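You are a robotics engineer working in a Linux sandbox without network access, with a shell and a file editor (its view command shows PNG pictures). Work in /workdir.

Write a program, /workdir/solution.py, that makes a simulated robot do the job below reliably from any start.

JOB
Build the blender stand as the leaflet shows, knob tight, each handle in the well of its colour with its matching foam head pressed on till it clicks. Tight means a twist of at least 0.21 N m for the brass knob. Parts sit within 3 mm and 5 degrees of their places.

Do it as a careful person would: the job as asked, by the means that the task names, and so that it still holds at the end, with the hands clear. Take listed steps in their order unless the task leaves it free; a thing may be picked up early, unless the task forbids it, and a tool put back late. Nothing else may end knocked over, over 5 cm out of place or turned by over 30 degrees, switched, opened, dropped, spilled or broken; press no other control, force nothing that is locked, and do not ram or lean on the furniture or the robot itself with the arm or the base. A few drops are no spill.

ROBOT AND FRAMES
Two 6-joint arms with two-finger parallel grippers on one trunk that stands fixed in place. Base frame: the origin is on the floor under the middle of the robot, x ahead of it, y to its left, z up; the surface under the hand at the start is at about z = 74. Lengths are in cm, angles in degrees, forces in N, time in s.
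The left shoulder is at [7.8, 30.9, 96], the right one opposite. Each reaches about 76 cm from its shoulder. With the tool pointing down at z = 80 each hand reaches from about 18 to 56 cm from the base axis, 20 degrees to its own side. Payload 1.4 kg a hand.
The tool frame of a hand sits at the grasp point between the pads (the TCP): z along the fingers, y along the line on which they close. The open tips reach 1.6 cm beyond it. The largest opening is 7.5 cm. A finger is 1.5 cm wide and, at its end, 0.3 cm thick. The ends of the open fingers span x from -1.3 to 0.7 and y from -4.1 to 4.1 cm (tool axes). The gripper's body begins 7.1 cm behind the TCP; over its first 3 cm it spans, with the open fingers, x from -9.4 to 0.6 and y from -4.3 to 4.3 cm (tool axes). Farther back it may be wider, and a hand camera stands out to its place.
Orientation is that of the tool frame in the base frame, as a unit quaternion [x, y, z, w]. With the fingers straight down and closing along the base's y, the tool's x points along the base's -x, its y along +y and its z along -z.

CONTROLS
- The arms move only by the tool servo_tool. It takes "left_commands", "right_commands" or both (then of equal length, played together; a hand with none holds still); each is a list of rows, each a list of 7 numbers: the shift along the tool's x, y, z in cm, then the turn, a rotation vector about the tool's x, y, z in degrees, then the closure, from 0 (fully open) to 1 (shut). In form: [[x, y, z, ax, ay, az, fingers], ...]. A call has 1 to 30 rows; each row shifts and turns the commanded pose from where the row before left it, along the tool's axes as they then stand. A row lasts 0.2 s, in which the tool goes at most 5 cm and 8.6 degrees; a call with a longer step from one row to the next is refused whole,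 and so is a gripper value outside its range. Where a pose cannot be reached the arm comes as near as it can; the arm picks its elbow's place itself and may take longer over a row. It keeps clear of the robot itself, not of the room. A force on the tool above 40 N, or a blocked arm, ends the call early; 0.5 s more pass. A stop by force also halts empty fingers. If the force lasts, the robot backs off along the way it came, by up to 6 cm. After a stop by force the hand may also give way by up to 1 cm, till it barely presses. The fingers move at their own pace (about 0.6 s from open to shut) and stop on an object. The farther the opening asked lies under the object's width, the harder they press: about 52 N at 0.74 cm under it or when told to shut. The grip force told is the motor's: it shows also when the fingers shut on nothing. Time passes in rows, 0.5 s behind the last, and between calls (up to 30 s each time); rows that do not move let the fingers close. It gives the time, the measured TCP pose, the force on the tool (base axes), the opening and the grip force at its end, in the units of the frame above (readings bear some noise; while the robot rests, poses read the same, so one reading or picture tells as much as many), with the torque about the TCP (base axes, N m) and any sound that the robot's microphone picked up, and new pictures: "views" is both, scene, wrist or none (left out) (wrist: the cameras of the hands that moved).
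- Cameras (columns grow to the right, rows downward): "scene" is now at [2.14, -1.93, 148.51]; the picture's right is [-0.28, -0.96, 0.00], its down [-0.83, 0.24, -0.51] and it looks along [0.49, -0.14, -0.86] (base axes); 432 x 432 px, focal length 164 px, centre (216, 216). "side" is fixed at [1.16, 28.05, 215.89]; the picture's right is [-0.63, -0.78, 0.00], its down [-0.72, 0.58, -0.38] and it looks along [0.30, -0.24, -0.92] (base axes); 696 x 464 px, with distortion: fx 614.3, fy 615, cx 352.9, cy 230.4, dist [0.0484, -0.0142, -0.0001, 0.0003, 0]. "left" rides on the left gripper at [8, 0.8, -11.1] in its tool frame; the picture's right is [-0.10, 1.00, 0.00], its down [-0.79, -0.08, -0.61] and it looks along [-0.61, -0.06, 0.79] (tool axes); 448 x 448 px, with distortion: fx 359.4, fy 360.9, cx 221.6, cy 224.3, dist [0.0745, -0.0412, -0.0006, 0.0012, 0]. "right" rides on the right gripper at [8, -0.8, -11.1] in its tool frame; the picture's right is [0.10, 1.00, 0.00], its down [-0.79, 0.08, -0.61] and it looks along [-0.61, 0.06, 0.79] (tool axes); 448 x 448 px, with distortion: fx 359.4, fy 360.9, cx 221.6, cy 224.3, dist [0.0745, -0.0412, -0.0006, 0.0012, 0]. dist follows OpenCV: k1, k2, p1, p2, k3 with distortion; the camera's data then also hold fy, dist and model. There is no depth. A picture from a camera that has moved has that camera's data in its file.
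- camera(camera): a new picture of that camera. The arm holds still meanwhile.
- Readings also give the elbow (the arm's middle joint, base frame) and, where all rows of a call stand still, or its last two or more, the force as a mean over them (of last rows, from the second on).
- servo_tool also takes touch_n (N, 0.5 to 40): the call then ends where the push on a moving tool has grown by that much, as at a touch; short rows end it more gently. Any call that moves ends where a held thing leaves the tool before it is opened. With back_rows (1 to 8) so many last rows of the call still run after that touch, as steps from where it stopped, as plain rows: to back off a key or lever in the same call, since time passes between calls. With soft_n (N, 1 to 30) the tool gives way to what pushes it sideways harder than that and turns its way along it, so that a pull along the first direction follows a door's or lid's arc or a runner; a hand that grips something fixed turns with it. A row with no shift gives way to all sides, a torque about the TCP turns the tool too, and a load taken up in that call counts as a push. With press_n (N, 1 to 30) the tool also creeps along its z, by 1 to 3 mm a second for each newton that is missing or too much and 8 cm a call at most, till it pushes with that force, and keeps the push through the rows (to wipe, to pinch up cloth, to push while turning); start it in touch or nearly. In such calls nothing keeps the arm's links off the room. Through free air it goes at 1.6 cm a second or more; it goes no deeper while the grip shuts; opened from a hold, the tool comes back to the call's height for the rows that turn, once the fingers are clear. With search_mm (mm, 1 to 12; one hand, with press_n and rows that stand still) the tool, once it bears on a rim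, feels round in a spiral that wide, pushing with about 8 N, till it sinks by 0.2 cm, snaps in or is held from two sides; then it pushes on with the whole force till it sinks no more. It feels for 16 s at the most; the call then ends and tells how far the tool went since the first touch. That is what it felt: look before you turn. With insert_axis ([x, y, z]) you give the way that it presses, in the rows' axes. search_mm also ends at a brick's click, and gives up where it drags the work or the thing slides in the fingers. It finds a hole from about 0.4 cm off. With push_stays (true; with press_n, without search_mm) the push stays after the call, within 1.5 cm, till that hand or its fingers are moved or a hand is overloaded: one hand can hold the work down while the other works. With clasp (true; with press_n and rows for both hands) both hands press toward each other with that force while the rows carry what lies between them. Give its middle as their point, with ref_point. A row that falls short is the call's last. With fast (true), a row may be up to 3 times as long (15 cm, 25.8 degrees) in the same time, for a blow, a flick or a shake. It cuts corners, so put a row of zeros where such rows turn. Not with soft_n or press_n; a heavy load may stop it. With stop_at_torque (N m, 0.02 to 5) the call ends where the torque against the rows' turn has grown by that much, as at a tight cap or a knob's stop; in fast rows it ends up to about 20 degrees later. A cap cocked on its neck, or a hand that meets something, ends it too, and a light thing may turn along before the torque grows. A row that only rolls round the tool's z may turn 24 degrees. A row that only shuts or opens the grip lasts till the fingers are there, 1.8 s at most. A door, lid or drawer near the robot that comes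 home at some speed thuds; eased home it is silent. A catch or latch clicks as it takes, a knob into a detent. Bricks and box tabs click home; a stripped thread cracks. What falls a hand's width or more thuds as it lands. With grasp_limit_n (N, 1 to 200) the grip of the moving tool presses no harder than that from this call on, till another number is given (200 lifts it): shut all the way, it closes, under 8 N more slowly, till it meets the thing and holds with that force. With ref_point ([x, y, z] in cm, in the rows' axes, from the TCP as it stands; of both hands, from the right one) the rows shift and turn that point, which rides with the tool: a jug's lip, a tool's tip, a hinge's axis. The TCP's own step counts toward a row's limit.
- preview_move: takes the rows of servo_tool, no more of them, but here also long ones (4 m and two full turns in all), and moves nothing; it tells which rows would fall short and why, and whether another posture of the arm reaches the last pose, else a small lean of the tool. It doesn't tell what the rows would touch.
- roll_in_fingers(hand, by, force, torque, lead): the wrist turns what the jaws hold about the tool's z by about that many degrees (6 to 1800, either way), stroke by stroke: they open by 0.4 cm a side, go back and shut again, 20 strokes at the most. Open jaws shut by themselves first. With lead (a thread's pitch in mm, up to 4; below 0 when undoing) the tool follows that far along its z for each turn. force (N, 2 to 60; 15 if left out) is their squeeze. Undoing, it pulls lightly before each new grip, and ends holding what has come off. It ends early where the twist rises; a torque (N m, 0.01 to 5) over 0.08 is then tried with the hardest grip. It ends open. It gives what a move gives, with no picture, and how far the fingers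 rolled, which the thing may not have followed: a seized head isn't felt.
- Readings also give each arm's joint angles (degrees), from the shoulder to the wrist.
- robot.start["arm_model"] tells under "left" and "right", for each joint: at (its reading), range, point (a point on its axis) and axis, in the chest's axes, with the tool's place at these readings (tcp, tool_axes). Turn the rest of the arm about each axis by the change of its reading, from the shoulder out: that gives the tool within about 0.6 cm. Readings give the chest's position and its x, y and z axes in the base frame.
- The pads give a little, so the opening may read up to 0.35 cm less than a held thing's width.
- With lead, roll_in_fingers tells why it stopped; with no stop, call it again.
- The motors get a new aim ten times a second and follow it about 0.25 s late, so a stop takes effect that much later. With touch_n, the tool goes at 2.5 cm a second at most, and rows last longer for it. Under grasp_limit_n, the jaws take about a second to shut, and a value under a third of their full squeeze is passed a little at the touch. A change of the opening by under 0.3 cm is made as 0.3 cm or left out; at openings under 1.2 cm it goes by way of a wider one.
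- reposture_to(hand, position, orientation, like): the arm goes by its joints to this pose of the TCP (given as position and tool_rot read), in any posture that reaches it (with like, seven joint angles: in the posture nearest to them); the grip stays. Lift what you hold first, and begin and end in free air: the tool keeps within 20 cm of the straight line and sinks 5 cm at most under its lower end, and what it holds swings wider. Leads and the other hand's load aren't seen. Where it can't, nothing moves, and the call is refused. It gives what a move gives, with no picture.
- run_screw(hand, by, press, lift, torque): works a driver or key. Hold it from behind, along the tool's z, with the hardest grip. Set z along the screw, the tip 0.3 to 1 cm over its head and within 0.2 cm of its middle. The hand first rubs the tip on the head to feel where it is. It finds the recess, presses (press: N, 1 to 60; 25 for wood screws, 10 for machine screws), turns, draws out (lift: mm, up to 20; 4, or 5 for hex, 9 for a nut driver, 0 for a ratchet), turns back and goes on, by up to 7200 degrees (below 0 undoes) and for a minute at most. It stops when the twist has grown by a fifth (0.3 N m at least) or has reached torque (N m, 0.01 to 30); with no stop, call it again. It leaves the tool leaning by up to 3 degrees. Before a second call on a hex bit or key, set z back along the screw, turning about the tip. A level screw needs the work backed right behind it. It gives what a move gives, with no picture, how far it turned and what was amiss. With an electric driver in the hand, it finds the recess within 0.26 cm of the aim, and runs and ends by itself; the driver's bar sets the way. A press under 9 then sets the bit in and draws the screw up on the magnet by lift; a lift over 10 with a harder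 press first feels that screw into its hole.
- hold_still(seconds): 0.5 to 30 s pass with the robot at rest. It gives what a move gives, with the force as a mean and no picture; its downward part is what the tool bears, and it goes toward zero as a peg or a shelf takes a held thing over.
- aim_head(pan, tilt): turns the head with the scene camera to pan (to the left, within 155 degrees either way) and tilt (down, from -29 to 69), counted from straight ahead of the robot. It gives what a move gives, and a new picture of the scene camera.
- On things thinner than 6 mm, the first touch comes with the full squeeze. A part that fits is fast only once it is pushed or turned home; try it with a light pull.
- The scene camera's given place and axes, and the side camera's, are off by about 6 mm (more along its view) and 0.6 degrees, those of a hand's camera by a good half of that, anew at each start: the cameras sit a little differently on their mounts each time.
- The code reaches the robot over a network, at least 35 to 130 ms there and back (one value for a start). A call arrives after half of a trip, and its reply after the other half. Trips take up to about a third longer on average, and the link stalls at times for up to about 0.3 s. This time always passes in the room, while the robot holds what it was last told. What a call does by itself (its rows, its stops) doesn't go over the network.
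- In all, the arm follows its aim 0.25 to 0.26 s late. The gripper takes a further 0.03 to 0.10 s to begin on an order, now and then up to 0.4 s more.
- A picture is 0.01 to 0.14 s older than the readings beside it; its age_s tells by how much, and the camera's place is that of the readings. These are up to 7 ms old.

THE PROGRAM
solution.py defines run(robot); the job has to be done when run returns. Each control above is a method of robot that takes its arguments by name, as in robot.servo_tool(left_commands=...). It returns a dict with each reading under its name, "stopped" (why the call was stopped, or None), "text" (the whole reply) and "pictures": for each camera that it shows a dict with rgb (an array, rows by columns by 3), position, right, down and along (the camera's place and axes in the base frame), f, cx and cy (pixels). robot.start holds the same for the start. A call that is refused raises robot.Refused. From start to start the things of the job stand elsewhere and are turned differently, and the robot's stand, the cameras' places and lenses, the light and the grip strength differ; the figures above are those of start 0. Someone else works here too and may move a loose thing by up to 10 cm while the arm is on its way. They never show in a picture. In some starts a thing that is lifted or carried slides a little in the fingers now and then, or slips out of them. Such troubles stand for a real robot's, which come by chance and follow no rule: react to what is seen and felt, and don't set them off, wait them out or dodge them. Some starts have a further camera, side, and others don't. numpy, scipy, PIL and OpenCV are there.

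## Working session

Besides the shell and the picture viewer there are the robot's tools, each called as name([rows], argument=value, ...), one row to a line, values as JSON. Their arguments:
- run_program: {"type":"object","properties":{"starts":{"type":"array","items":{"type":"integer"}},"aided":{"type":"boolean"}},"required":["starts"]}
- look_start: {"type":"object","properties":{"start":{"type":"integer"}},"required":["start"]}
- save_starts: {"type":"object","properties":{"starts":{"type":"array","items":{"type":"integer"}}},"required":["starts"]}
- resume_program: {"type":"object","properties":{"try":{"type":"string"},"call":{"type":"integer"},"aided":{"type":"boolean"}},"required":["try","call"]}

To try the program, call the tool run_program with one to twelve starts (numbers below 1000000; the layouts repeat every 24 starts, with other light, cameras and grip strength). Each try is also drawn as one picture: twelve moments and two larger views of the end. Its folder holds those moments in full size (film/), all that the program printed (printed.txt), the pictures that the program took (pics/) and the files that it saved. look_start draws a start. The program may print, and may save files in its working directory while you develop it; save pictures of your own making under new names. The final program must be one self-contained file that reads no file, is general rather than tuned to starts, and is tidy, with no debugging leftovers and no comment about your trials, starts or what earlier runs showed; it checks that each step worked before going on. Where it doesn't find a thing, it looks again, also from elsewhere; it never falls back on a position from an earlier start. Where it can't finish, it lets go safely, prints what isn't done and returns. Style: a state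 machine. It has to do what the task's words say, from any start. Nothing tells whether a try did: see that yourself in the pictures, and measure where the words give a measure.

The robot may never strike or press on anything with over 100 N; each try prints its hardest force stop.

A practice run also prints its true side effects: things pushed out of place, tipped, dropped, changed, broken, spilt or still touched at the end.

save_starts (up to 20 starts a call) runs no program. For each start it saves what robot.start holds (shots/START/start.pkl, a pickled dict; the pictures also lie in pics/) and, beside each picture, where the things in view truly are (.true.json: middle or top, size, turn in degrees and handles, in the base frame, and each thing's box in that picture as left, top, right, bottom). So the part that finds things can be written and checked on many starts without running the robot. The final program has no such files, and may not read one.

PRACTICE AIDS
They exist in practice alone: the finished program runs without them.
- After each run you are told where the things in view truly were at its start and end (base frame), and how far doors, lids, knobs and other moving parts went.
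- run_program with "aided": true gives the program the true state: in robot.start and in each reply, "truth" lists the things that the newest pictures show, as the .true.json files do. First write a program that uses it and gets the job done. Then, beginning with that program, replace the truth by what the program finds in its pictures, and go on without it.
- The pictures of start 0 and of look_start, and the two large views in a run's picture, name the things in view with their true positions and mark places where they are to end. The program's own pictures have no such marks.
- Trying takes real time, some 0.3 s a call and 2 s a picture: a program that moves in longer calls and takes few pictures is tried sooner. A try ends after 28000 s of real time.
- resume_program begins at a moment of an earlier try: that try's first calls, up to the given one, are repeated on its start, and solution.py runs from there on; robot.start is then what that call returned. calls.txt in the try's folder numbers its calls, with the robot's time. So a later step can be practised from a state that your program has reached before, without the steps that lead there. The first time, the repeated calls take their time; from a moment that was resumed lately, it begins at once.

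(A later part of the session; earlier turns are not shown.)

```bash
cd /workdir && cat src/h_arm.py src/g_measure.py
```

```text
# ---------------------------------------------------------------------------------------------- the arms

PLAY = np.array([0.04, 0.25, 0.1, 0.5, 0.42, 0.5])  # how far friction keeps each joint behind its aim
STIFFNESS = np.array([400, 400, 400, 20, 20, 20])  # N m per radian
LIGHT_GRIP, FULL_GRIP = 15, 200
LINK = 5.0  # the radius of the forearm and the wrist
Load = namedtuple("Load", "part pose")  # a part in a hand, with its pose in the tool's frame


class Trouble(Exception):
    """A step did not work."""


class Stopped(Trouble):
    """The robot ended a move early."""


class Arm:
    """One arm: what it is told, what it reads, and what the calibration adds to its readings."""

    def __init__(self, hand, start):
        self.hand, self.kinematics = hand, Kinematics(hand, start["arm_model"][hand])
        self.offsets, self.sag, self.gain = np.zeros(6), np.zeros(6), np.ones(3)
        self.closure, self.load = 0.0, None
        self.claims = []  # joint angles that it is about to take, and that the other arm has to keep clear of
        self.note(start)
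        self.forget_aim()
        self.told_mount = inverse(self.kinematics.forward(self.read)) @ View(start["pictures"][hand]).pose
        self.mount = self.told_mount

    def note(self, reply):
        def reading(name):
            return np.array(reply[f"{self.hand}_{name}"], float)

        self.read = self.kinematics.sharpened(self.kinematics.from_reading(reading("joint angles")), reading("position"),
                                              Rotation.from_quat(reading("tool_rot")).as_matrix())
        self.gap = float(reading("finger_gap"))
        self.force = reading("mean force" if f"{self.hand}_mean force" in reply else "wrist_force")
        self.torque = reading("ft_torque")

    def forget_aim(self):
        """The robot aims at where it is."""
        self.aim, self.wanted, self.lead = self.read, self.read, np.zeros(6)

    def aims_for(self, angles):
        """What to aim at for the joints to come to some angles, one set after the other."""
        aims = []
        for wanted in angles - self.offsets + self.sag:
            self.lead, self.wanted = np.clip(self.lead + 2 * (wanted - self.wanted), -PLAY, PLAY), wanted
            aims.append(wanted + self.lead)
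        return aims

    @property
    def angles(self):
        return self.read + self.offsets

    @property
    def tool(self):
        return self.kinematics.forward(self.angles)

    def shapes(self, whole=True):
        return hand_shapes(self.tool, self.gap, whole)

    def body(self, angles):
        """The middles and radii of balls that cover the hand, its load, and the arm up to its elbow."""
        tools, joints, _ = self.kinematics.chain(angles)
        elbow, bend, wrist = np.moveaxis(joints[..., 2:5, :], -2, 0)
        links = np.stack([elbow + (bend - elbow) * share for share in np.linspace(0, 1, 6)] + [wrist], -2)
        balls = self.balls()
        return np.concatenate([apply(tools, balls[:, :3]), links], -2), np.r_[balls[:, 3], [LINK] * 7]

    def own_room(self, angles, balls):
        """The room that balls in the tool's frame and the wrist have from the robot's front bar and the shoulder."""
        tools, joints, _ = self.kinematics.chain(angles)
        x, y, z = np.moveaxis(np.concatenate([apply(tools, balls[:, :3]), joints[..., 3:5, :]], -2), -1, 0)
        post = np.hypot(x - self.kinematics.root[0], y - self.kinematics.root[1])
        room = np.minimum(from_edge(x - BAR_FRONT, z - BAR_TOP), from_edge(post - 7, z - 100)) - np.r_[balls[:, 3], 2.2, 2.2]
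        return np.minimum(room.min(-1), (angles[..., 1] + 45) / 3)

    def balls(self):
        """Balls that cover the hand and its load, in the tool's frame."""
        balls = hand_balls(self.gap)
        return balls if self.load is None else np.vstack([balls, self.load.part.balls(self.load.pose)])

    def angles_for(self, goal, tip=PAD):
        return self.kinematics.nearest(goal[None], tip)[0][0]

    def line(self, start, goal):
        """Joint angles along a straight line of the tool, and their least margin."""
        step = step_to(start, goal)
        count = math.ceil(max(np.linalg.norm(step[:3]) / 1.5, np.linalg.norm(step[3:]) / 4, 1))
        shares = np.arange(count + 1)[:, None] / count
        angles, margins = self.kinematics.nearest(start @ pose(shares * step[:3], turn(shares * step[3:])), PAD)
        return angles, margins.min()

    def spread(self, knots, shift, angle):
        """Joint angles along a way through knots, so that the tool goes in even steps of at most that size."""
        shares = np.linspace(0, len(knots) - 1, 8 * len(knots) + 24)
        dense = np.transpose([np.interp(shares, np.arange(len(knots)), joint) for joint in np.transpose(knots)])
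        tools = self.kinematics.forward(dense)
        steps = inverse(tools[:-1]) @ tools[1:]
        way = np.cumsum(np.r_[0, np.maximum(np.linalg.norm(steps[:, :3, 3], axis=1) / shift,
                                            np.linalg.norm(turn_of(steps[:, :3, :3]), axis=1) / angle) + 1e-9])
        stops = np.linspace(0, way[-1], math.ceil(way[-1]) + 1)
        return np.transpose([np.interp(stops, way, joint) for joint in dense.T])

    def push(self, force):
        """How far the aim has to lie beyond the joints for the pads to push straight down with a force."""
        levers = np.degrees(self.kinematics.slopes(self.angles, PAD)[1][2]) / 100
        return np.degrees(-force * levers / STIFFNESS)

    def learn(self, goal, tip, share):
        """Allows for a share of what the tool misses of a pose. The big joints make up for a wrist that sticks."""
        change = self.angles_for(goal, tip) - self.angles
        change[3:] -= np.clip(change[3:], -0.15, 0.15)
        tool, slopes = self.kinematics.slopes(self.angles + change, tip)
        change[:3] += np.linalg.solve(slopes[:3, :3], apply(goal, tip) - apply(tool, tip))
        self.sag = self.sag + share * np.clip(change, -2, 2)


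def rows_between(a, b):
    """Steps from one pose to another that are short enough for a row each."""
    step = step_to(a, b)
    count = math.ceil(max(np.linalg.norm(step[:3]) / 4.5, np.linalg.norm(step[3:]) / 8, 1))
    poses = [nudged(a, step * k / count) for k in range(count + 1)]
    return [step_to(start, end) for start, end in zip(poses, poses[1:])]


class Rig:
    """The robot's two arms and their cameras."""

    def __init__(self, robot):
        self.robot, self.arms = robot, [Arm(hand, robot.start) for hand in HANDS]
        self.said = ""

    def other(self, arm):
        return self.arms[1 - self.arms.index(arm)]

    def call(self, **arguments):
        try:
            reply = self.robot.servo_tool(**arguments)
        except self.robot.Refused as refusal:
            raise Trouble(f"a move was refused ({refusal})") from refusal
        for arm in self.arms:
            arm.note(reply)
        self.said += reply["text"]
        return reply

    def play(self, arm, aims, rest=2, **options):
        """Takes an arm's aim through some joint angles, a row for each, and rests there for some rows."""
        poses = arm.kinematics.forward([arm.aim, *aims] + [aims[-1]] * rest)
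        rows = [[*map(float, step), arm.closure] for a, b in zip(poses, poses[1:]) for step in rows_between(a, b)]
        for first in range(0, len(rows), 30):
            reply = self.call(**{f"{arm.hand}_commands": rows[first:first + 30]}, **options)
            if reply["stopped"]:
                arm.forget_aim()
                raise Stopped(f"the {arm.hand} arm was stopped ({reply['stopped']})")
            if "out of reach" in reply["text"]:
                arm.forget_aim()
                raise Trouble(f"the {arm.hand} arm fell short")
        arm.aim = aims[-1]

    def follow(self, arm, knots, pace=3.0, rest=2):
        """Moves through free air along knots of joint angles, at so many cm a row."""
        self.play(arm, arm.aims_for(arm.spread([arm.angles, *knots], pace, min(2.3 * pace, 6.5))[1:]), rest)
        if rest > 1:
            arm.learn(arm.kinematics.forward(knots[-1]), PAD, 0.6)

    def straight(self, arm, goal, pace=1.5, rest=2):
        angles, margin = arm.line(arm.tool, goal)
        if margin < -2:
            raise Trouble(f"the {arm.hand} arm can't follow a straight line")
        self.follow(arm, angles[1:], pace, rest)

    def steer(self, arm, goal, tip=PAD, learn=0.3):
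        """One short step to a pose. A share of what the tip misses of it is allowed for in the next."""
        aim, = arm.aims_for(arm.angles_for(goal, tip)[None])
        self.play(arm, arm.spread([arm.aim, aim], 0.6, 3)[1:])
        arm.learn(goal, tip, learn)

    def grip(self, arm, opening, force=FULL_GRIP, rows=3):
        arm.closure = float(np.clip(1 - opening / OPEN, 0, 1))
        self.play(arm, [arm.aim], rows, grasp_limit_n=force)

    def pictures(self, *arms):
        rows = {f"{arm.hand}_commands": [[0, 0, 0, 0, 0, 0, arm.closure]] for arm in arms}
        pictures = self.call(views="wrist", **rows)["pictures"]
        return [pictures[arm.hand] for arm in arms]

    def look(self, *arms):
        """What some hands' cameras see now, with what the hands themselves hide."""
        views = []
        for arm, picture in zip(arms, self.pictures(*arms)):
            views.append(View(picture, arm.gain))
            views[-1].pose = arm.tool @ arm.mount
        for arm, view in zip(arms, views):
            view.hands = arm.shapes(False) + self.other(arm).shapes()
            view.cover(view.hands)
        return views


# ---------------------------------------------------------------------------------------------- calibration

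Shot = namedtuple("Shot", "arm read gap picture")


def sight_plate(shot, rough):
    """The camera's pose as seen from the plate in one picture and the weights of its six errors, or None."""
    view = View(shot.picture)
    plate, score = spot_plate(view, rough[:2, 3] - 7, rough[:2, 3] + 7)
    if score < 3.5:
        return None
    plate = petals_seen(view, plate)
    hand = hand_shapes(shot.arm.kinematics.forward(shot.read), shot.gap, False)
    found = fit([(view, [(POST, plate)] + hand)], PLATE, plate, plate, [2, 2, 2, 5, 5, 5])
    if found.share < 0.6 or found.count < 120:
        return None
    seen, lever = inverse(found.pose) @ view.pose, np.eye(6)
    lever[:3, 3:] = np.radians(np.cross(np.eye(3), seen[:3, 3]))
    spread = found.spread + lever @ np.diag(np.repeat([0.05, 0.12], 3) ** 2) @ lever.T
    return seen, np.linalg.inv(np.linalg.cholesky(spread))


def calibrate(arms, sightings, rough):
    """Sets the joints' offsets and the cameras' mounts so that all sightings agree on the plate's pose; gives that."""
    start = np.r_[rough[:3, 3], heading(rough[:3, 0]), np.zeros(24)]
    sigma = np.r_[5, 5, 0.05, 10, np.tile([2] * 6 + [0.25] * 3 + [0.3] * 3, 2)]

    def misses(x):
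        back, errors, out = inverse(pose(x[:3], about(Z, x[3]))), x[4:].reshape(2, 2, 6), [(x - start) / sigma]
        for shot, seen, weights in sightings:
            offsets, slip = errors[arms.index(shot.arm)]
            camera = shot.arm.kinematics.forward(shot.read + offsets) @ nudged(shot.arm.told_mount, slip)
            out.append(weights @ step_to(pose(), back @ camera @ inverse(seen)))
        return np.concatenate(out)

    x = least_squares(misses, least_squares(misses, start).x, loss="soft_l1", f_scale=2.5).x
    plate = pose(x[:3], about(Z, x[3]))
    for arm, (offsets, slip) in zip(arms, x[4:].reshape(2, 2, 6)):
        arm.offsets, arm.mount = offsets, nudged(arm.told_mount, slip)
        views = [view_of(shot) for shot, _, _ in sightings if shot.arm is arm]
        whites = [sample(view.rgb, pixels)[sample(view.free, pixels) > 0.99]
                  for view in views for pixels in [view.project(apply(plate, ring(3.5, 0, 24)))]]
        arm.gain = arm.gain * 200 / np.median(np.vstack(whites), 0)
    return plate


def view_of(shot):
    view, tool = View(shot.picture, shot.arm.gain), shot.arm.kinematics.forward(shot.read + shot.arm.offsets)
    view.pose, view.hands = tool @ shot.arm.mount, hand_shapes(tool, shot.gap, False)
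    view.cover(view.hands)
    return view


# ---------------------------------------------------------------------------------------------- measuring

UNANCHORED = 4.0  # pixels that a picture may be off if only the arm's joints tell where it was taken


def sights_of(bench, views, part):
    return [(view, view.hands + bench.hiders((part.name,))) for view in views]


def darkness(view, place, radii, height, order):
    """The pattern of dark spots that repeats so often round an axis: its phase is order times their angle."""
    points = np.array([ring(radius, height, 96) for radius in radii])
    pixels = view.project(apply(place, points))
    shown = sample(view.free, pixels) > 0.99
    values = sample(view.mask("bright"), pixels)
    values = (values[shown].mean() - values) * shown if shown.any() else 0 * values
    return (values * np.exp(1j * order * np.arctan2(points[..., 1], points[..., 0]))).mean()


def keyed(part, place, views):
    """An upright part's pose spun so that its x axis is square to its bore."""
    def pattern(radii, height, order):
        return sum(darkness(view, on_bore(view, part, place)[0], radii, height, order) * view.pose[2, 2] ** 4 for view in views)

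    spin = math.degrees(np.angle(-pattern((0.56, 0.6, 0.64), part.height, 4))) / 4
    if part.name == "disc":
        spin += wrap(math.degrees(np.angle(pattern((6.0, 6.2, 6.4), 0.6, 8))) / 8 - spin, 45)
    return place @ pose(rotation=about(Z, spin))


def measure(bench, views, part, rough):
    """Fits a loose part to close pictures from its rough pose."""
    sights, shape, place = sights_of(bench, views, part), part.outline, rough
    for spans in ((8, 5, 3), (3, 2)):
        pivot = nudged(place, np.r_[part.height / 2 * Z, 0, 0, 0])
        place = (found := fit(sights, shape, place, pivot, [0.4, 0.4, 0.4, 12, 12, 0.01], spans, 1.0)).pose
    if part.reversible and place[2, 2] < 0:
        place = place @ pose(part.height * Z, about(X, 180))
    floor = bench.floor(place[:3, 3])
    if slope_of(place) < (2 if part.name == "disc" else 9) and abs(place[2, 3] - floor) < 0.35:
        upright = pose(np.r_[apply(place, part.height / 2 * Z)[:2], floor])
        standing = fit(sights, shape, upright, upright, [0.3, 0.3, 0.03, 0.05, 0.05, 0.01], (3, 2), 1.0)
        if standing.count > 0.9 * found.count:
            place, found = standing.pose, standing
    if part.square and slope_of(place) < 25:
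        place = keyed(part, place, views)
        place = fit(sights, part.shape, place, place, [0.05, 0.05, 0.03, 0.1, 0.1, 4], (2.5, 2), 1.0).pose
    return found._replace(pose=place)


def stand_in(bench, views, extra):
    """The sights of the stand in some pictures, and its shape: the plate and what sits on the post."""
    stand, others = PLATE + POST, list(extra)
    for part in bench.parts.values():
        if part.seated and part.square:
            stand += part.shape.placed(inverse(bench.plate) @ part.pose)
        elif part.pose is not None:
            others.append((part.shape, part.pose))
    return [(view, view.hands + others) for view in views], stand


def follow_stand(bench, views, extra):
    """Notes it if some pictures show that the stand has slid or turned."""
    found = refit(*stand_in(bench, views, extra), bench.plate, bench.plate, [0.5, 0.5, 0.01, 0.01, 0.01, 3], 2.5)
    step = step_to(bench.plate, found.pose) * [1, 1, 0, 0, 0, 1]
    if found.share > 0.45 and found.spread[5, 5] < 0.4 ** 2 and (np.hypot(*step[:2]) > 0.3 or abs(step[5]) > 1):
        log("  stand moved", step, found.share, found.count)  # dev
        bench.move_stand(nudged(bench.plate, step))


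def anchor(sight, shape, place, target):
    """Mends a camera's pose so that a shape is seen where it is; gives the pixels that it may still be off."""
    found = refit([sight], shape, place, pose(target), [0.2, 0.2, 0.2, 0.4, 0.4, 0.5])
    if found.share < 0.35 or found.count < 15:
        return UNANCHORED
    sight[0].pose = place @ inverse(found.pose) @ sight[0].pose
    return 0.1


def measure_held(bench, arm, views, sigma, slack=0.05):
    """Notes how a part lies in a hand; sigma is along the tool's axes, at the pads."""
    part, held = arm.load
    sights, pads = sights_of(bench, views, part), arm.tool @ pose(PAD)
    found = refit(sights, part.known_shape, arm.tool @ held, pads, sigma, slack)
    if found.share < 0.68:
        x, z, tilt = (a.ravel() for a in np.meshgrid(np.arange(-1.6, 1.7, 0.4), np.arange(-1.6, 1.7, 0.4), np.arange(-40, 41, 8)))
        slid = pads @ pose(np.c_[x, 0 * x, z], about(Y, tilt)) @ pose(-PAD) @ held
        scores = likeness(views, part, slid[:, :3, 3], slid[:, :3, 2]) - 0.03 * np.hypot(np.hypot(x, z), tilt / 20)
        for start in slid[np.argsort(-scores)[:2]]:
            other = fit(sights, part.known_shape, start, pads, [0.3, 0.15, 0.3, 2, 8, 2], (10, 6, 3, 2), slack)
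            log("  slid?", step_to(arm.tool @ held, other.pose), other.share, other.count, "was", found.share, found.count)  # dev
            if other.count > 1.15 * found.count:
                found = other
    if found.share < 0.4:
        show("held", views, part.shape, found.pose)  # dev
        raise Trouble(f"the {part.name} isn't in the hand as it should be")
    arm.load = Load(part, inverse(arm.tool) @ found.pose)
    return found


def confirm(bench, views, slack, part):
    """Whether anchored pictures show a part in its seat."""
    loose = 0.15 if part.kind in ("handle", "head") else 0.03
    found = refit(sights_of(bench, views, part), part.shape, part.pose, pose(apply(part.pose, part.grip * Z)),
                  [loose, loose, 0.3, 10 * loose, 10 * loose, 2], slack)
    miss = apply(found.pose, part.height / 2 * Z) - apply(bench.seat(part), part.height / 2 * Z)
    log("check", part.name, miss, "slope", slope_of(found.pose), "yaw", wrap(heading(found.pose[:3, 0]) - heading(bench.plate[:3, 0]), 90), "share", found.share, found.count, "sz", found.spread[2, 2] ** 0.5, slack)  # dev
    show("check", views, part.shape, found.pose)  # dev
    if found.share < 0.45 or found.spread[2, 2] > 0.08 ** 2:
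        return False
    if abs(miss[2]) > 0.28 or np.hypot(*miss[:2]) > 0.4 or slope_of(found.pose) > 5:
        return False
    part.pose = found.pose if part.kind in ("disc", "handle", "head") else part.pose
    return True
```

```bash
cd /workdir && cat src/i_plan.py src/j_scout.py
```

```text
# ---------------------------------------------------------------------------------------------- planning

TRAVEL_HEIGHT = 85.5  # above everything that stands loose on the table
SIGHT_ANGLE = 19.0  # from the tool's axis to the middle of what its camera sees past the fingers
GRID_STEP = 5
GRID = np.arange(-180.0, 180.0, GRID_STEP)
GRIPS = pose(rotation=attitude(GRID[None], GRID[:, None])) @ pose(-PAD)  # by tilt and yaw, about the pads' point
PICK_ROOM, RELEASE_ROOM, PICK_RISE = 1.8, 0.9, 5.0
DETOUR = 6.0  # the cost of setting a part down and taking it anew
Pick = namedtuple("Pick", "cost arm pose grip")  # the part's pose, and the tool's pose in the part's frame


def excess(value, scale):
    return (np.maximum(value, 0) / scale) ** 2


def hidden(hiders, point, eyes, grow=0.3):
    """From which of some places a point is hidden."""
    return np.any([shape.hides(place, point, eyes, grow) for shape, place in hiders] + [np.zeros(len(eyes), bool)], 0)


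class Planner:
    """Chooses grips, viewpoints and ways that keep clear of what is on the table."""

    def __init__(self, rig, bench):
        self.rig, self.bench = rig, bench

    def room(self, arm, angles, skip=()):
        """The room that an arm has at each of some joint angles, and the height of its lowest point."""
        other = self.rig.other(arm)
        centres, radii = arm.body(angles)
        room = np.minimum(self.bench.clearance(centres, radii, skip), arm.own_room(angles, arm.balls()))
        for theirs, sizes in map(other.body, [other.angles, *other.claims]):
            apart = cdist(centres.reshape(-1, 3), theirs).reshape(len(centres), len(radii), -1) - radii[:, None] - sizes
            apart -= np.where((radii[:, None] == LINK) & (sizes == LINK), 4, 1.5)
            room = np.minimum(room, apart.min((1, 2)))
        return room, (centres[..., 2] - radii).min(1)

    def exits(self, arm, tool):
        """Straight ways from a pose up into free air, each with its cost."""
        home, out = unit((arm.kinematics.root - tool[:3, 3]) * [1, 1, 0]), []
        least = min(1.0, arm.kinematics.solve(tool)[1] - 0.3)
        for rise, back in itertools.product((0, 3, 6, 9, 13, 17), (0, 4, 10)):
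            angles, margin = arm.line(tool, shifted(tool, rise * Z + back * home))
            if margin > least:
                room, lowest = self.room(arm, angles)
                if room.min() > min(room[0] - 0.2, 1.0) and room[-1] > 1.2:
                    out.append((rise + 1.5 * back + 4 * max(TRAVEL_HEIGHT - lowest[-1], 0), angles, lowest[-1]))
        return out

    def departures(self, arm):
        """The same from where an arm is. If it is hemmed in, it goes straight up as far as it can."""
        lines = [arm.line(arm.tool, shifted(arm.tool, rise * Z)) for rise in (12, 9, 6, 3, 1)]
        angles = max(lines, key=lambda line: min(line[1], 0))[0]
        return self.exits(arm, arm.tool) or [(0, angles, self.room(arm, angles)[1][-1])]

    def route(self, arm, goal):
        """Three stretches of joint angles to a pose: up, across and down."""
        pairs = sorted(itertools.product(self.departures(arm), self.exits(arm, goal)),
                       key=lambda pair: pair[0][0] + pair[1][0])
        high = arm.kinematics.solve(pose([34, 18 * SIDE[arm.hand], 102], attitude(-15 * SIDE[arm.hand], 25)))[0]
        for via in ([], [high]):
            for (_, up, first), (_, down, last) in pairs[:10] + pairs[10::6]:
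                across = arm.spread([up[-1], *via, down[-1]], 1.5, 4)
                room, lowest = self.room(arm, across)
                if room.min() > min(room[0] - 0.1, 1.2) and lowest.min() > min(first, last, TRAVEL_HEIGHT) - 0.7:
                    return up, across, down[::-1]
        raise Trouble(f"no free way for the {arm.hand} arm")

    def viewpoints(self, arm, point, distance, slope, yaw_cost=lambda yaws: 0, hiders=(), also=()):
        """Tool poses from which an arm's camera sees a point, the best first, each with its cost.

        The slope is that of the line of sight from straight down. Points named by also had better be unhidden too.
        """
        yaws, slopes, distances = (a.ravel() for a in np.meshgrid(
            np.arange(-150.0, 151, 7.5), np.arange(0.0, 81, 5), distance + np.array([-3, 0, 3, 6, 10, 15, 22])))
        rotations = attitude(yaws, slopes - SIGHT_ANGLE)
        reach = arm.mount[:3, 3] + distances[:, None] * (about(Y, -SIGHT_ANGLE) @ Z)
        tools = pose(point - (rotations @ reach[..., None])[..., 0], rotations)
        angles, margins = arm.kinematics.solve(tools)
        costs = (((slopes - slope) / 12) ** 2 + ((distances - distance) / 5) ** 2 + yaw_cost(yaws)
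                 + excess(12 - margins, 8) + (angles[:, 4] / 70) ** 2 + (angles[:, 5] / 90) ** 2)
        order = np.flatnonzero(margins > 3)
        order, out = order[np.argsort(costs[order])], []
        for first in range(0, len(order), 120):
            batch = order[first:first + 120]
            room, lowest = self.room(arm, angles[batch])
            eyes = (tools[batch] @ arm.mount)[:, :3, 3]
            extra = 10 * hidden(hiders, point, eyes) + sum(2 * hidden(hiders, spot, eyes) for spot in also)
            out += [(cost, tools[i]) for i, cost, ok in
                    zip(batch, costs[batch] + extra, (room > 2.2) & (lowest > TRAVEL_HEIGHT - 3)) if ok]
            if out and min(cost for cost, _ in out) < costs[batch[-1]]:
                break
        return sorted(out, key=lambda option: option[0])

    def hold_costs(self, arm, tools, opening, rise, skip):
        """What it costs to come down by rise into each of some tool poses; infinite where it can't be done."""
        angles, margins = arm.kinematics.solve(tools)
        margins = np.minimum(margins, arm.kinematics.solve(shifted(tools, rise * Z))[1])
        costs, ok = np.full(margins.shape, np.inf), (margins > 1) & (tools[..., 2, 2] < 0.05)
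        if ok.any():
            balls = hand_balls(opening)
            room = self.bench.clearance(apply(tools[ok], balls[:, :3]), balls[:, 3], skip)
            room = np.minimum(room, arm.own_room(angles[ok], balls) - 1)
            tilts = np.degrees(np.arccos(-tools[ok][:, 2, 2].clip(-1, 1)))
            costs[ok] = np.where(room > 0, excess(0.9 - room, 0.35) + excess(14 - margins[ok], 7)
                                 + excess(abs(tilts - 22) - 8, 25) + (angles[ok][:, 4] / 45) ** 2
                                 + (angles[ok][:, 5] / 75) ** 2, np.inf)
        return costs

    def seat_costs(self, arm, part, tools):
        """The same for tool poses that hold a part in its seat, whose mouth the hand's camera had better see."""
        drops, skip = part.drop(tools[..., 2, 2]), (part.name, *part.mates)
        costs = excess(drops, 1.5) + self.hold_costs(arm, shifted(tools, drops[..., None] * Z), part.width + RELEASE_ROOM,
                                                     part.entry + 1, skip)
        ok = costs < 3 * DETOUR
        if part.kind in ("handle", "head") and ok.any():
            mouth, eyes = self.bench.seat(part)[:3, 3] + part.entry * Z, (tools[ok] @ arm.mount)[:, :3, 3] + part.entry * Z
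            near = [(other.shape, other.pose) for other in self.bench.parts.values()
                    if other.seated and other.name not in (*skip, "disc", "spacer")]
            slopes = np.degrees(np.arccos(unit(eyes - mouth)[:, 2]))
            costs[ok] += 1.5 * hidden(near, mouth, eyes, 0.6) + excess(50 - slopes, 8) * (part.kind == "head")
        return costs

    def seat_table(self, arm, part):
        """The cost of seating a part for each grip on it."""
        table = self.seat_costs(arm, part, self.bench.seat(part) @ pose(part.grip * Z) @ GRIPS)
        if part.square:
            return np.tile(table.reshape(len(GRID), 4, -1).min(1), 4)
        return table.min(1, keepdims=True) + 0 * GRID

    def free_spots(self, part):
        """Some free places on the mat in easy reach."""
        points = self.bench.level(MAT_TOP + 0.5)[::3, ::3].reshape(-1, 3)
        points = points[self.bench.within_mat(points) > part.radius + 1.5]
        rooms = self.bench.clearance(points[:, None], np.zeros(1), (part.name,), False)
        spots = []
        for middle in ([33, 0], [33, 17], [33, -17]):
            costs = np.linalg.norm(points[:, :2] - middle, axis=1) + 3 * np.maximum(part.radius + 5 - rooms, 0)
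            for _ in range(3):
                for spot in spots:
                    costs[np.linalg.norm(points - spot, axis=1) < 4.5] = np.inf
                costs[rooms < part.radius + 1] = np.inf
                if np.isfinite(costs.min()):
                    spots.append(points[costs.argmin()])
        return [np.r_[spot[:2], MAT_TOP] for spot in spots]

    def detours(self, part):
        """For each arm the ways to set a part down, as (spot, slope of its axis, costs by grip tilt and yaw)."""
        arms, out = self.rig.arms, {arm: [] for arm in self.rig.arms}
        onward = {arm: self.seat_table(arm, part).min(1) for arm in arms}
        spots = self.free_spots(part)

        def tables(spot, height):
            return {arm: self.hold_costs(arm, pose(spot + height * Z) @ GRIPS, part.width + PICK_ROOM, PICK_RISE,
                                         (part.name,)) for arm in arms}

        def sloped(table, slope):
            return np.roll(table, slope // GRID_STEP, 0)

        for spot in spots:
            table = tables(spot, part.grip)
            after = DETOUR + min((table[arm].min(1) + onward[arm]).min() for arm in arms)
            for arm, lean in itertools.product(arms, range(-part.lean, part.lean + 1, GRID_STEP)):
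                out[arm].append((spot, lean, sloped(table[arm], lean) + after + (lean / 10) ** 2))
        if part.name == "disc":
            return out
        onward = {arm: np.min([onward[arm]] + [costs.min(1) for _, _, costs in out[arm]], 0) for arm in arms}
        for spot in spots[::2]:
            table = tables(spot, part.radius)
            after = 2 * DETOUR + np.min([np.roll((sloped(table[arm], slope) + onward[arm][:, None]).min(0), half)
                                         for arm in arms for slope, half in ((90, 0), (-90, len(GRID) // 2))], 0)
            for arm, slope in itertools.product(arms, (80, 90, 100, -80, -90, -100)):
                out[arm].append((spot, slope, sloped(table[arm], slope) + np.roll(after, (slope < 0) * len(GRID) // 2)
                                 + (abs(slope) != 90)))
        return out

    def pick(self, part, aside=False):
        """The best way to take a part, or None: so that it can be seated at once, or else set down for a better grip."""
        grips = pose(part.grip * Z) @ GRIPS
        skip = (part.name, *part.mates) if self.bench.over_seat(part, part.pose) else (part.name,)
        costs = [(arm, stance, self.hold_costs(arm, stance @ grips, part.width + PICK_ROOM, PICK_RISE, skip))
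                 for arm in self.rig.arms for stance in part.stances()]

        def best(onward):
            totals = [(table + onward[arm], arm, stance) for arm, stance, table in costs]
            return min((Pick(total.min(), arm, stance, grips.reshape(-1, 4, 4)[total.argmin()])
                        for total, arm, stance in totals), key=lambda choice: choice.cost)

        choice = best({arm: self.seat_table(arm, part) if part.keyed and not aside else np.inf for arm in self.rig.arms})
        if choice.cost > DETOUR + 3:
            onward = {arm: np.min([np.full(len(GRID), np.inf)] + [table.min(1) for _, _, table in ways], 0)[:, None]
                      for arm, ways in self.detours(part).items()}
            choice = min(choice, best(onward), key=lambda option: option.cost)
        return choice if np.isfinite(choice.cost) else None

    def pick_if(self, part, changes):
        """The best way to take a part if some others had other poses."""
        poses = {other: other.pose for other in changes}
        try:
            for other, place in changes.items():
                other.pose = place
            return self.pick(part)
        finally:
            for other, place in poses.items():
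                other.pose = place

    def blocker(self, part):
        """The loose part that has to be moved before another can be taken, or None."""
        options = []
        for other in self.bench.parts.values():
            if other is not part and other.pose is not None and not other.seated:
                freed = np.linalg.norm(other.middle - part.middle) < 16 and self.pick_if(part, {other: None})
                taken = freed and self.pick(other, True)
                if taken:
                    options.append((freed.cost + taken.cost, other))
        return min(options, key=lambda option: option[0])[1] if options else None

    def shut_in(self, part):
        """Whether the growing stand will be so much in the way of a part that it is better moved now."""
        if part.pose is None or self.bench.local(part.middle)[0] < 0:
            return False
        later = self.pick_if(part, {other: self.bench.seat(other) for other in self.bench.parts.values()
                                    if other is not part and other.step <= part.step})
        if later and later.cost < DETOUR + 3:
            return False
        now = self.pick(part, True)
        return now is not None and (later is None or later.cost > now.cost + 3)

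    def put(self, arm, aside=False):
        """Where to take the part in a hand: its pose there, and whether that is its seat."""
        part, held = arm.load
        places = self.bench.seat(part) @ pose(rotation=about(Z, GRID[::90 // GRID_STEP] if part.square else GRID))
        costs = self.seat_costs(arm, part, places @ inverse(held))
        best = costs.min() if part.keyed and not aside else np.inf, places[costs.argmin()], True
        if best[0] > DETOUR + 2:
            tilt = math.degrees(math.atan2(-held[0, 2], -held[2, 2]))
            row = round((tilt + 180) / GRID_STEP) % len(GRID)
            spin = about(Z, -heading(held[1, :3]) + 90)
            for spot, slope, table in self.detours(part)[arm]:
                if table[row].min() < best[0]:
                    rotation = about(Z, GRID[table[row].argmin()]) @ about(Y, slope) @ spin
                    foot = spot - rotation[:, 2] * [1, 1, 0] * part.grip + part.depth(rotation[:, 2]) * Z
                    best = table[row].min(), pose(foot, rotation), False
        if not np.isfinite(best[0]):
            raise Trouble(f"no way to put the {part.name} down")
        return best[1:]


# ---------------------------------------------------------------------------------------------- looking around

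# places to look at, in the plate's frame on an arm's own side: x, y, distance, slope of the view, its turn outward
SURVEY = ((-17, 12, 38, 20, 0), (-17, 32, 38, 20, 0), (-4, 34, 36, 25, 20), (10, 34, 36, 35, 0), (10, 16, 34, 35, 0),
          (-6, 18, 36, 25, 30))
ROUND_THE_PLATE = ((0, 0, 30, 25, 0), (0, 0, 30, 35, 45), (0, 0, 32, 60, 35), (0, 0, 30, 55, 0), (0, 0, 32, 60, -35),
                   (0, 0, 30, 35, -50))


def parking(arm):
    return pose([26, 45 * SIDE[arm.hand], 103], attitude(30 * SIDE[arm.hand], 10))


def facing(yaw, scale):
    """A cost for the yaws of a camera that should face one way."""
    return lambda yaws: (wrap(yaws - yaw) / scale) ** 2


def across(yaw):
    """A cost for the yaws of a camera that should look across a direction, from either side."""
    return lambda yaws: excess(abs(abs(wrap(yaws - yaw)) - 90) - 15, 18)


class Scout:
    """Moves the arms through free air, and finds things with their cameras."""

    def __init__(self, rig, bench, planner):
        self.rig, self.bench, self.planner = rig, bench, planner

    def go(self, arm, goal, pace=3.0, rest=2):
        up, across, down = self.planner.route(arm, goal)
        self.rig.follow(arm, [*up[1:], *across[1:], *down[1:]], pace, rest)

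    def park(self, arm):
        if np.linalg.norm(step_to(arm.tool, parking(arm))) > 5:
            self.go(arm, parking(arm), rest=0)

    def viewpoint(self, arm, *wish):
        options = self.planner.viewpoints(arm, *wish)
        if not options:
            raise Trouble(f"no place for the {arm.hand} camera")
        return options[0][1]

    def look_at(self, arm, *wish):
        self.go(arm, self.viewpoint(arm, *wish), rest=1)
        return self.rig.look(arm)[0]

    def nearest_arm(self, point):
        return min(self.rig.arms, key=lambda arm: np.linalg.norm(arm.kinematics.root - point))

    def sweep(self, stops):
        """Pictures of places beside the plate, from one arm after the other."""
        shots = []
        for arm in self.rig.arms:
            self.park(self.rig.other(arm))
            for x, y, distance, slope, aside in stops:
                point = apply(self.bench.plate, [x, y * SIDE[arm.hand], 0])
                yaw = heading(point - arm.kinematics.root) + aside * SIDE[arm.hand]
                self.go(arm, self.viewpoint(arm, point, distance, slope, facing(yaw, 20)), rest=1)
                picture = self.rig.pictures(arm)[0]
                shots.append(Shot(arm, arm.read, arm.gap, picture))
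        return shots

    def inspect(self, part, rough):
        """Two close looks at where a part should be. Gives its fitted pose, or None if it isn't there."""
        bench, point = self.bench, apply(rough, part.height / 2 * Z)
        arm, hiders = self.nearest_arm(point), bench.hiders((part.name, "post"))
        self.park(self.rig.other(arm))
        distance = 20 + part.radius + 0.7 * part.height
        views = [self.look_at(arm, point, distance, 10, lambda yaws: 0, hiders)]
        first, along = heading(point - views[0].eye), heading(rough[:3, 2])

        def yaw_cost(yaws):
            if part.square and slope_of(rough) > 30:
                return (wrap(yaws - along, 180) / 20) ** 2
            return excess(45 - abs(wrap(yaws - first)), 20)

        views.append(self.look_at(arm, point, distance, 50, yaw_cost, hiders))
        clean = unexplained(bench, views, part)
        options = [(0, rough[:3, 3], rough[:3, 2]), polish(bench, clean, part, rough[:3, 3], rough[:3, 2], (0.3, 0.25, 0.15)),
                   search_at(bench, clean, part, point, [0])]

        def weighed(option):
            found = measure(bench, views, part, pose(option[1], swing(Z, option[2])))
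            return found, likeness(clean, part, found.pose[None, :3, 3], found.pose[None, :3, 2])[0]

        fits = [weighed(option) for option in options]
        if max(found.share + score for found, score in fits) < 1.75:
            fits += [weighed(search_at(bench, clean, part, point, [slope])) for slope in slopes_of(part)]
        found, score = max(fits, key=lambda pair: pair[0].share + pair[1])
        log("inspect", part.name, found.pose[:3, 3], "slope", slope_of(found.pose), "yaw", heading(found.pose[:3, 0]), "share", found.share, found.count, "like", score, [slope_of(f.pose) for f, s in fits], [f.share + s for f, s in fits])  # dev
        show("inspect", views, part.shape, found.pose)  # dev
        if part.reversible and not bench.over_seat(part, found.pose) and not bore_seen(views, part, found.pose):
            return None
        sunk = found.pose[2, 3] - part.depth(found.pose[:3, 2]) < bench.floor(found.pose[:3, 3], -2) - 1
        if sunk and not bench.over_seat(part, found.pose):
            return None
        return found.pose if found.share > 0.5 and found.count >= 25 and score > 0.4 else None

    def anchored_views(self, arms, point, hiders=()):
        """Pictures from some hands, set right by the stand near a point, and how many pixels each may still be off."""
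        views = self.rig.look(*arms)
        follow_stand(self.bench, views, hiders)
        sights, stand = stand_in(self.bench, views, hiders)
        return views, [anchor(sight, stand, self.bench.plate, point) for sight in sights]

    def witness(self, part):
        """Whether a part is seen in its seat from the side, by one hand's camera or else by the other's."""
        point = apply(self.bench.seat(part), part.grip * Z)
        hiders = self.bench.hiders((part.name, *part.mates))
        for arm in sorted(self.rig.arms, key=lambda arm: np.linalg.norm(arm.kinematics.root - point)):
            self.park(self.rig.other(arm))
            self.go(arm, self.viewpoint(arm, point, 28, 62, lambda yaws: 0, hiders))
            if confirm(self.bench, *self.anchored_views([arm], point), part):
                return True
        return False

    def hunt(self, part, near):
        """Looks for a part round a place, then on the whole table. Gives its fitted pose, or None."""
        seat = self.bench.seat(part)
        for rise in (0.3, part.entry) if near is not None and np.hypot(*(near - seat[:3, 3])[:2]) < 3 else ():
            found = self.inspect(part, shifted(seat, rise * Z))
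            if found is not None:
                return found
        if near is not None:
            arm = self.nearest_arm(near)
            self.park(self.rig.other(arm))
            ahead = heading(near - arm.kinematics.root)
            views = [self.look_at(arm, np.r_[near[:2], MAT_TOP], 42, 25, facing(ahead + aside, 25)) for aside in (-45, 0, 45)]
            found = self.verify(part, views, near, 2)
            if found is not None:
                return found
        return self.verify(part, [view_of(shot) for shot in self.sweep(SURVEY + ROUND_THE_PLATE[:1])], None, 4)

    def verify(self, part, views, near, count):
        """Inspects the likeliest places of a part in some pictures."""
        tried = []
        for score, rough in search(self.bench, unexplained(self.bench, views, part), part, near):
            if score > 0.3 and len(tried) < count and all(np.linalg.norm(rough[:3, 3] - spot) > 2 for spot in tried):
                log("seek", score, rough[:3, 3], slope_of(rough))  # dev
                tried.append(rough[:3, 3])
                found = self.inspect(part, rough)
                if found is not None:
                    return found
        return None
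```

```bash
cd /workdir && cat src/j_seat.py
```

```text
# ---------------------------------------------------------------------------------------------- putting a part in

FLEX = 0.022  # cm that the hand gives, unseen by the joints, for each newton
WELL_MOUTH = 0.7  # how high above its seat a handle stands if it misses its well
PITCH, TIGHT = 0.1, 0.3  # of the stud: cm a turn, and the twist in N m to which the knob is turned
PECKS = ((0, 0, 0), (0, 0, 0), (1, 0, 0), (-1, 0, 0), (0, 1, 2), (0, -1, -2), (0, 0, 0), (1.4, 1, -3), (-1.4, 1, 3),
         (1.4, -1, 3), (-1.4, -1, -3))  # where to try a mouth: ahead, to the left (in steps of PECK) and twisted
PECK = 0.12


class Fitter:
    """Guides the part in one hand into its place, while the other hand's camera looks on."""

    def __init__(self, scout, arm, place):
        self.scout, self.rig, self.bench, self.arm = scout, scout.rig, scout.bench, arm
        self.part, self.aside, self.on_plate = arm.load.part, pose(), inverse(scout.bench.plate) @ place

    @property
    def place(self):
        return self.bench.plate @ self.on_plate

    def tool_for(self, rise):
        """The tool's pose that holds the part so high above its place."""
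        return shifted(self.place @ self.aside, rise * Z) @ inverse(self.arm.load.pose)

    def rise(self):
        return (self.arm.tool @ self.arm.load.pose)[2, 3] - self.place[2, 3] + FLEX * max(self.arm.force[2] - 2, 0)

    def call_observer(self):
        """Brings the other hand's camera to look at the mouth of the place, across this hand's line of sight."""
        arm, part = self.arm, self.part
        observer, mouth = self.rig.other(arm), self.place[:3, 3] + part.entry * Z
        ahead = heading(mouth - (arm.tool @ arm.mount)[:3, 3])
        hiders = hand_shapes(self.tool_for(part.entry), arm.gap) + self.bench.hiders(("post", *part.mates))
        arm.claims = [arm.angles_for(self.tool_for(rise)) for rise in (-0.5, part.entry / 2, part.entry + 4)]
        try:
            viewpoint = self.scout.viewpoint(observer, mouth, 27, 68, across(ahead), hiders,
                                             [mouth + 0.8 * Z, *(mouth + ring(1.2, 0.3, 4))])
        finally:
            arm.claims = []
        log("observer", wrap(heading(mouth - (viewpoint @ observer.mount)[:3, 3]) - ahead), (viewpoint @ observer.mount)[:3, 3] - mouth)  # dev
        self.scout.go(observer, viewpoint)

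    def sight(self):
        """Looks at the held part and the stand, and notes how the part is held. Gives how far it is from its place."""
        arm, part, bench = self.arm, self.part, self.bench
        held = (part.shape, arm.tool @ arm.load.pose)
        views, slack = self.scout.anchored_views([arm, self.rig.other(arm)], self.place[:3, 3] + part.entry * Z, [held])
        if part.kind == "handle":
            self.find_hole(views, slack, held)
        elif part.kind == "head":
            self.find_pin(views, slack, held)
        was = arm.tool @ arm.load.pose  # dev
        found = measure_held(bench, arm, views, [0.3, 0.3, 0.3, 3, 4, 3], slack)
        show("sight", views, part.shape, found.pose, bench.hiders())  # dev
        log("  sight: change", step_to(was, found.pose), "share", found.share, found.count, "at", step_to(self.place, found.pose), slack)  # dev
        return step_to(self.place, found.pose)

    def find_hole(self, views, slack, held):
        """A handle's place lies between its well and the hole in the disc, which has some play on the post."""
        bench, disc = self.bench, self.bench.parts["disc"]
        sights = [(view, hiders + [held]) for view, hiders in sights_of(bench, views, disc)]
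        found = fit(sights, disc.shape, disc.pose, disc.pose, [0.03, 0.03, 0.03, 0.1, 0.1, 1], (5, 3, 2), slack)
        if found.share > 0.5:
            disc.pose = found.pose
        holes = apply(inverse(bench.plate) @ disc.pose, [well(colour) for colour in COLOURS])
        self.on_plate[:2, 3] = (self.part.seat + holes[cdist(holes, [self.part.seat]).argmin()])[:2] / 2

    def find_pin(self, views, slack, held):
        """A head's place is on its handle, which may lean a little in its well."""
        bench, handle = self.bench, self.bench.parts[self.part.mates[0]]
        sights = [(view, hiders + [held]) for view, hiders in sights_of(bench, views, handle)]
        found = refit(sights, handle.shape, handle.pose, bench.seat(handle), [0.05, 0.05, 0.1, 1.5, 1.5, 0.01], slack)
        log("  handle", step_to(bench.seat(handle), found.pose)[:5], found.share, found.count)  # dev
        if found.share < 0.35:
            raise Trouble(f"the {handle.name} isn't seen in its well")
        handle.pose, top = found.pose, apply(found.pose, COLLAR_TOP * Z)
        self.on_plate[:3, 3] = apply(inverse(bench.plate), top)
        for k, sight in enumerate(sights):
            if slack[k] == UNANCHORED:
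                slack[k] = anchor(sight, handle.shape, handle.pose, top)

    def lower(self, rise, step, limit=np.inf, learn=0.3):
        """Lowers the part in steps to a height above its place; tells whether it got there without pushing too hard."""
        arm, start, foot = self.arm, self.rise(), self.arm.load.pose[:3, 3]
        for height in np.linspace(start, rise, math.ceil(abs(start - rise) / step) + 1)[1:]:
            self.rig.steer(arm, self.tool_for(height), foot, 0)
            log("   to %.2f" % height, step_to(shifted(self.place, height * Z), arm.tool @ arm.load.pose), "F", arm.force, "T", arm.torque, "rise", self.rise())  # dev
            if arm.force[2] > limit:
                return False
            if arm.force[2] < 4:
                arm.learn(self.tool_for(height), foot, learn)
        return True

    def touch_down(self):
        if self.lower(min(self.rise(), 1.2), 0.6, 14):
            self.lower(-0.9, 0.3, 6)

    def pecks(self, mouth):
        """Lifts the part clear of a mouth for one try after the other, each after a new look and a little aside."""
        ahead = about(Z, heading(self.place[:3, 3] - self.arm.kinematics.root) - heading(self.place[:3, 0]))
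        for count, (x, y, twist) in enumerate(PECKS):
            self.aside = pose(ahead @ [x * PECK, y * PECK, 0], about(Z, twist * self.part.square))
            if count:
                log("  PECK", count)  # dev
                self.lower(mouth + 0.8, 0.6)
                self.sight()
            yield count
        raise Trouble(f"the {self.part.name} doesn't go into its place")

    def enter(self, mouth, depth, limit):
        """Takes the part from above a mouth to a depth in it."""
        for _ in self.pecks(mouth):
            if self.rise() > mouth - depth and self.lower(mouth + 0.3, 0.3, limit):
                self.lower(mouth - depth - 0.6, 0.25, limit)
            if self.rise() < mouth - depth:
                break
        self.aside = pose(self.aside[:3, 3] / 2)

    def slide_on(self):
        """Takes a part with a square bore down the post."""
        self.enter(POST_TOP - self.part.seat[2], 0.7, 11)
        drop = self.part.drop(self.arm.tool[2, 2])
        self.lower(drop if drop else -0.3, 0.6, 12, 0.15)

    def sink(self):
        """Takes a handle through its hole in the disc and into its well."""
        self.enter(self.part.entry, 0.7, 7)
        self.lower(min(self.rise(), WELL_MOUTH + 0.7), 0.6, 9, 0.15)
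        self.enter(WELL_MOUTH, 0.27, 7)
        self.lower(-0.5, 0.3, 6)

    def press_on(self):
        """Sets a head on its pin and presses it home."""
        part, self.rig.said = self.part, ""
        for count in self.pecks(part.entry):
            if self.lower(min(self.rise(), part.entry + 0.3), 0.3, 6):
                self.lower(-0.4, 0.2, 5)
            if self.press(10 + count / 2) or part.fast:
                part.fast = True
                return

    def press(self, gentle):
        """Presses a head till it clicks. It would tip over on the pin's end, so there the push stays gentle."""
        arm, rig, base, miss = self.arm, self.rig, self.arm.aim, None
        for force in range(4, 52, 4):
            if "snap" in rig.said or arm.force[2] > 30 or arm.force[2] > gentle and self.rise() > 0.45 and miss is None:
                break
            if arm.force[2] > gentle + 2 and miss is None:
                miss = self.sight()
            if miss is not None and (miss[2] > 0.4 or np.hypot(*miss[:2]) > 0.2):
                break
            rig.play(arm, [base + arm.push(force)])
            log("   press", force, step_to(self.place, arm.tool @ arm.load.pose), "F", arm.force, "gap", arm.gap, "rise", self.rise())  # dev
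        home = "snap" in rig.said or arm.force[2] > 25 and (abs(self.sight()[:5]) < [0.25, 0.25, 0.2, 8, 8]).all()
        rig.play(arm, arm.spread([arm.aim, base], 0.4, 2)[1:] if force > 4 else [base])
        return home


class Turner:
    """Turns the knob on its stud, stroke by stroke."""

    def __init__(self, rig, planner, arm, tool):
        self.rig, self.arm, self.part = rig, arm, planner.bench.parts["knob"]
        self.axis, self.tool, self.yaw, self.turned = planner.bench.seat(self.part)[:3, 3], tool, 0.0, 0.0
        self.drags = [0.1]  # the twist that the joints' friction feigns
        yaws = np.arange(-60.0, 61, 5)
        tools = self.tools(yaws)
        free = planner.hold_costs(arm, tools, self.part.width + RELEASE_ROOM, 0, ("knob", *self.part.mates)) < 7
        blocked = np.r_[-65, yaws[~free & (yaws != 0)], 65]
        self.end, self.start = blocked[blocked < 0].max() + 5, blocked[blocked > 0].min() - 5
        log("  turner", self.start, self.end)  # dev
        if self.start - self.end < 10:
            raise Trouble("no room to turn the knob")

    def tools(self, yaws):
        return pose(self.axis - self.turned / 360 * PITCH * Z, about(Z, yaws)) @ pose(-self.axis) @ self.tool

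    def twist(self):
        """The torque about the stud against the hand's turn."""
        return (self.arm.torque + np.cross((self.arm.tool[:3, 3] - self.axis) / 100, self.arm.force))[2]

    def swing(self, yaw, step, **options):
        yaws = np.linspace(self.yaw, yaw, math.ceil(abs(yaw - self.yaw) / step) + 2)[1:]
        knots = self.arm.spread([self.arm.angles, *self.arm.kinematics.solve(self.tools(yaws))[0]], 1.0, step)
        try:
            self.rig.play(self.arm, self.arm.aims_for(knots[1:]), **options)
        finally:
            self.yaw = turn_of(self.arm.tool[:3, :3] @ self.tool[:3, :3].T)[2]

    def regrip(self, force):
        self.rig.grip(self.arm, self.part.width + RELEASE_ROOM, rows=1)
        self.swing(self.start, 7)
        self.arm.learn(self.tools(self.start), PAD, 0.3)
        self.rig.steer(self.arm, self.tools(self.start))
        self.rig.grip(self.arm, 0, force, rows=1)
        if not self.part.fills(self.arm.gap):
            raise Trouble("the fingers missed the knob")

    def stroke(self):
        """Turns on till the stroke ends; tells whether the twist has grown before that."""
        start, stopped = self.yaw, False
        try:
            self.swing(self.end, 6, stop_at_torque=0.18)
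            self.drags.append(self.twist())
        except Stopped as stop:
            if "torque" not in str(stop):
                raise
            stopped = True
        self.turned += start - self.yaw
        self.part.fast = self.part.fast or self.turned > 180
        log("  stroke", self.turned, stopped, "twist", self.twist(), "F", self.arm.force, "miss", step_to(self.tools(self.yaw), self.arm.tool), "gap", self.arm.gap)  # dev
        return stopped

    def wring(self):
        """Turns on by small steps, pressing the stand to the mat so it stays; tells whether the knob has got tight."""
        arm, press, drag, twists = self.arm, self.arm.push(12), max(np.median(self.drags), 0.1), [0]
        for yaw in np.arange(self.yaw, max(self.end, self.yaw - 24), -0.6):
            aim, = arm.aims_for(arm.angles_for(self.tools(yaw))[None])
            self.rig.play(arm, [aim + press])
            twists.append(self.twist() - drag)
            if min(twists[-2:]) > TIGHT:
                break
        log("  wring", twists, "drag", drag, "F", arm.force, "turned", self.yaw - turn_of(arm.tool[:3, :3] @ self.tool[:3, :3].T)[2])  # dev
        self.rig.play(arm, [aim])
        self.yaw = yaw
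        return min(twists[-2:]) > TIGHT or np.median(twists[-9:]) > 0.8 * TIGHT

    def tighten(self):
        """Runs the knob down with a light grip, and makes it tight with the hardest."""
        self.rig.grip(self.arm, 0, LIGHT_GRIP, rows=1)
        for _ in range(math.ceil(9 * 360 / (self.start - self.end)) + 8):
            if self.stroke():
                self.regrip(FULL_GRIP)
                if self.wring():
                    return
            self.regrip(LIGHT_GRIP)
        raise Trouble("the knob doesn't get tight")
```

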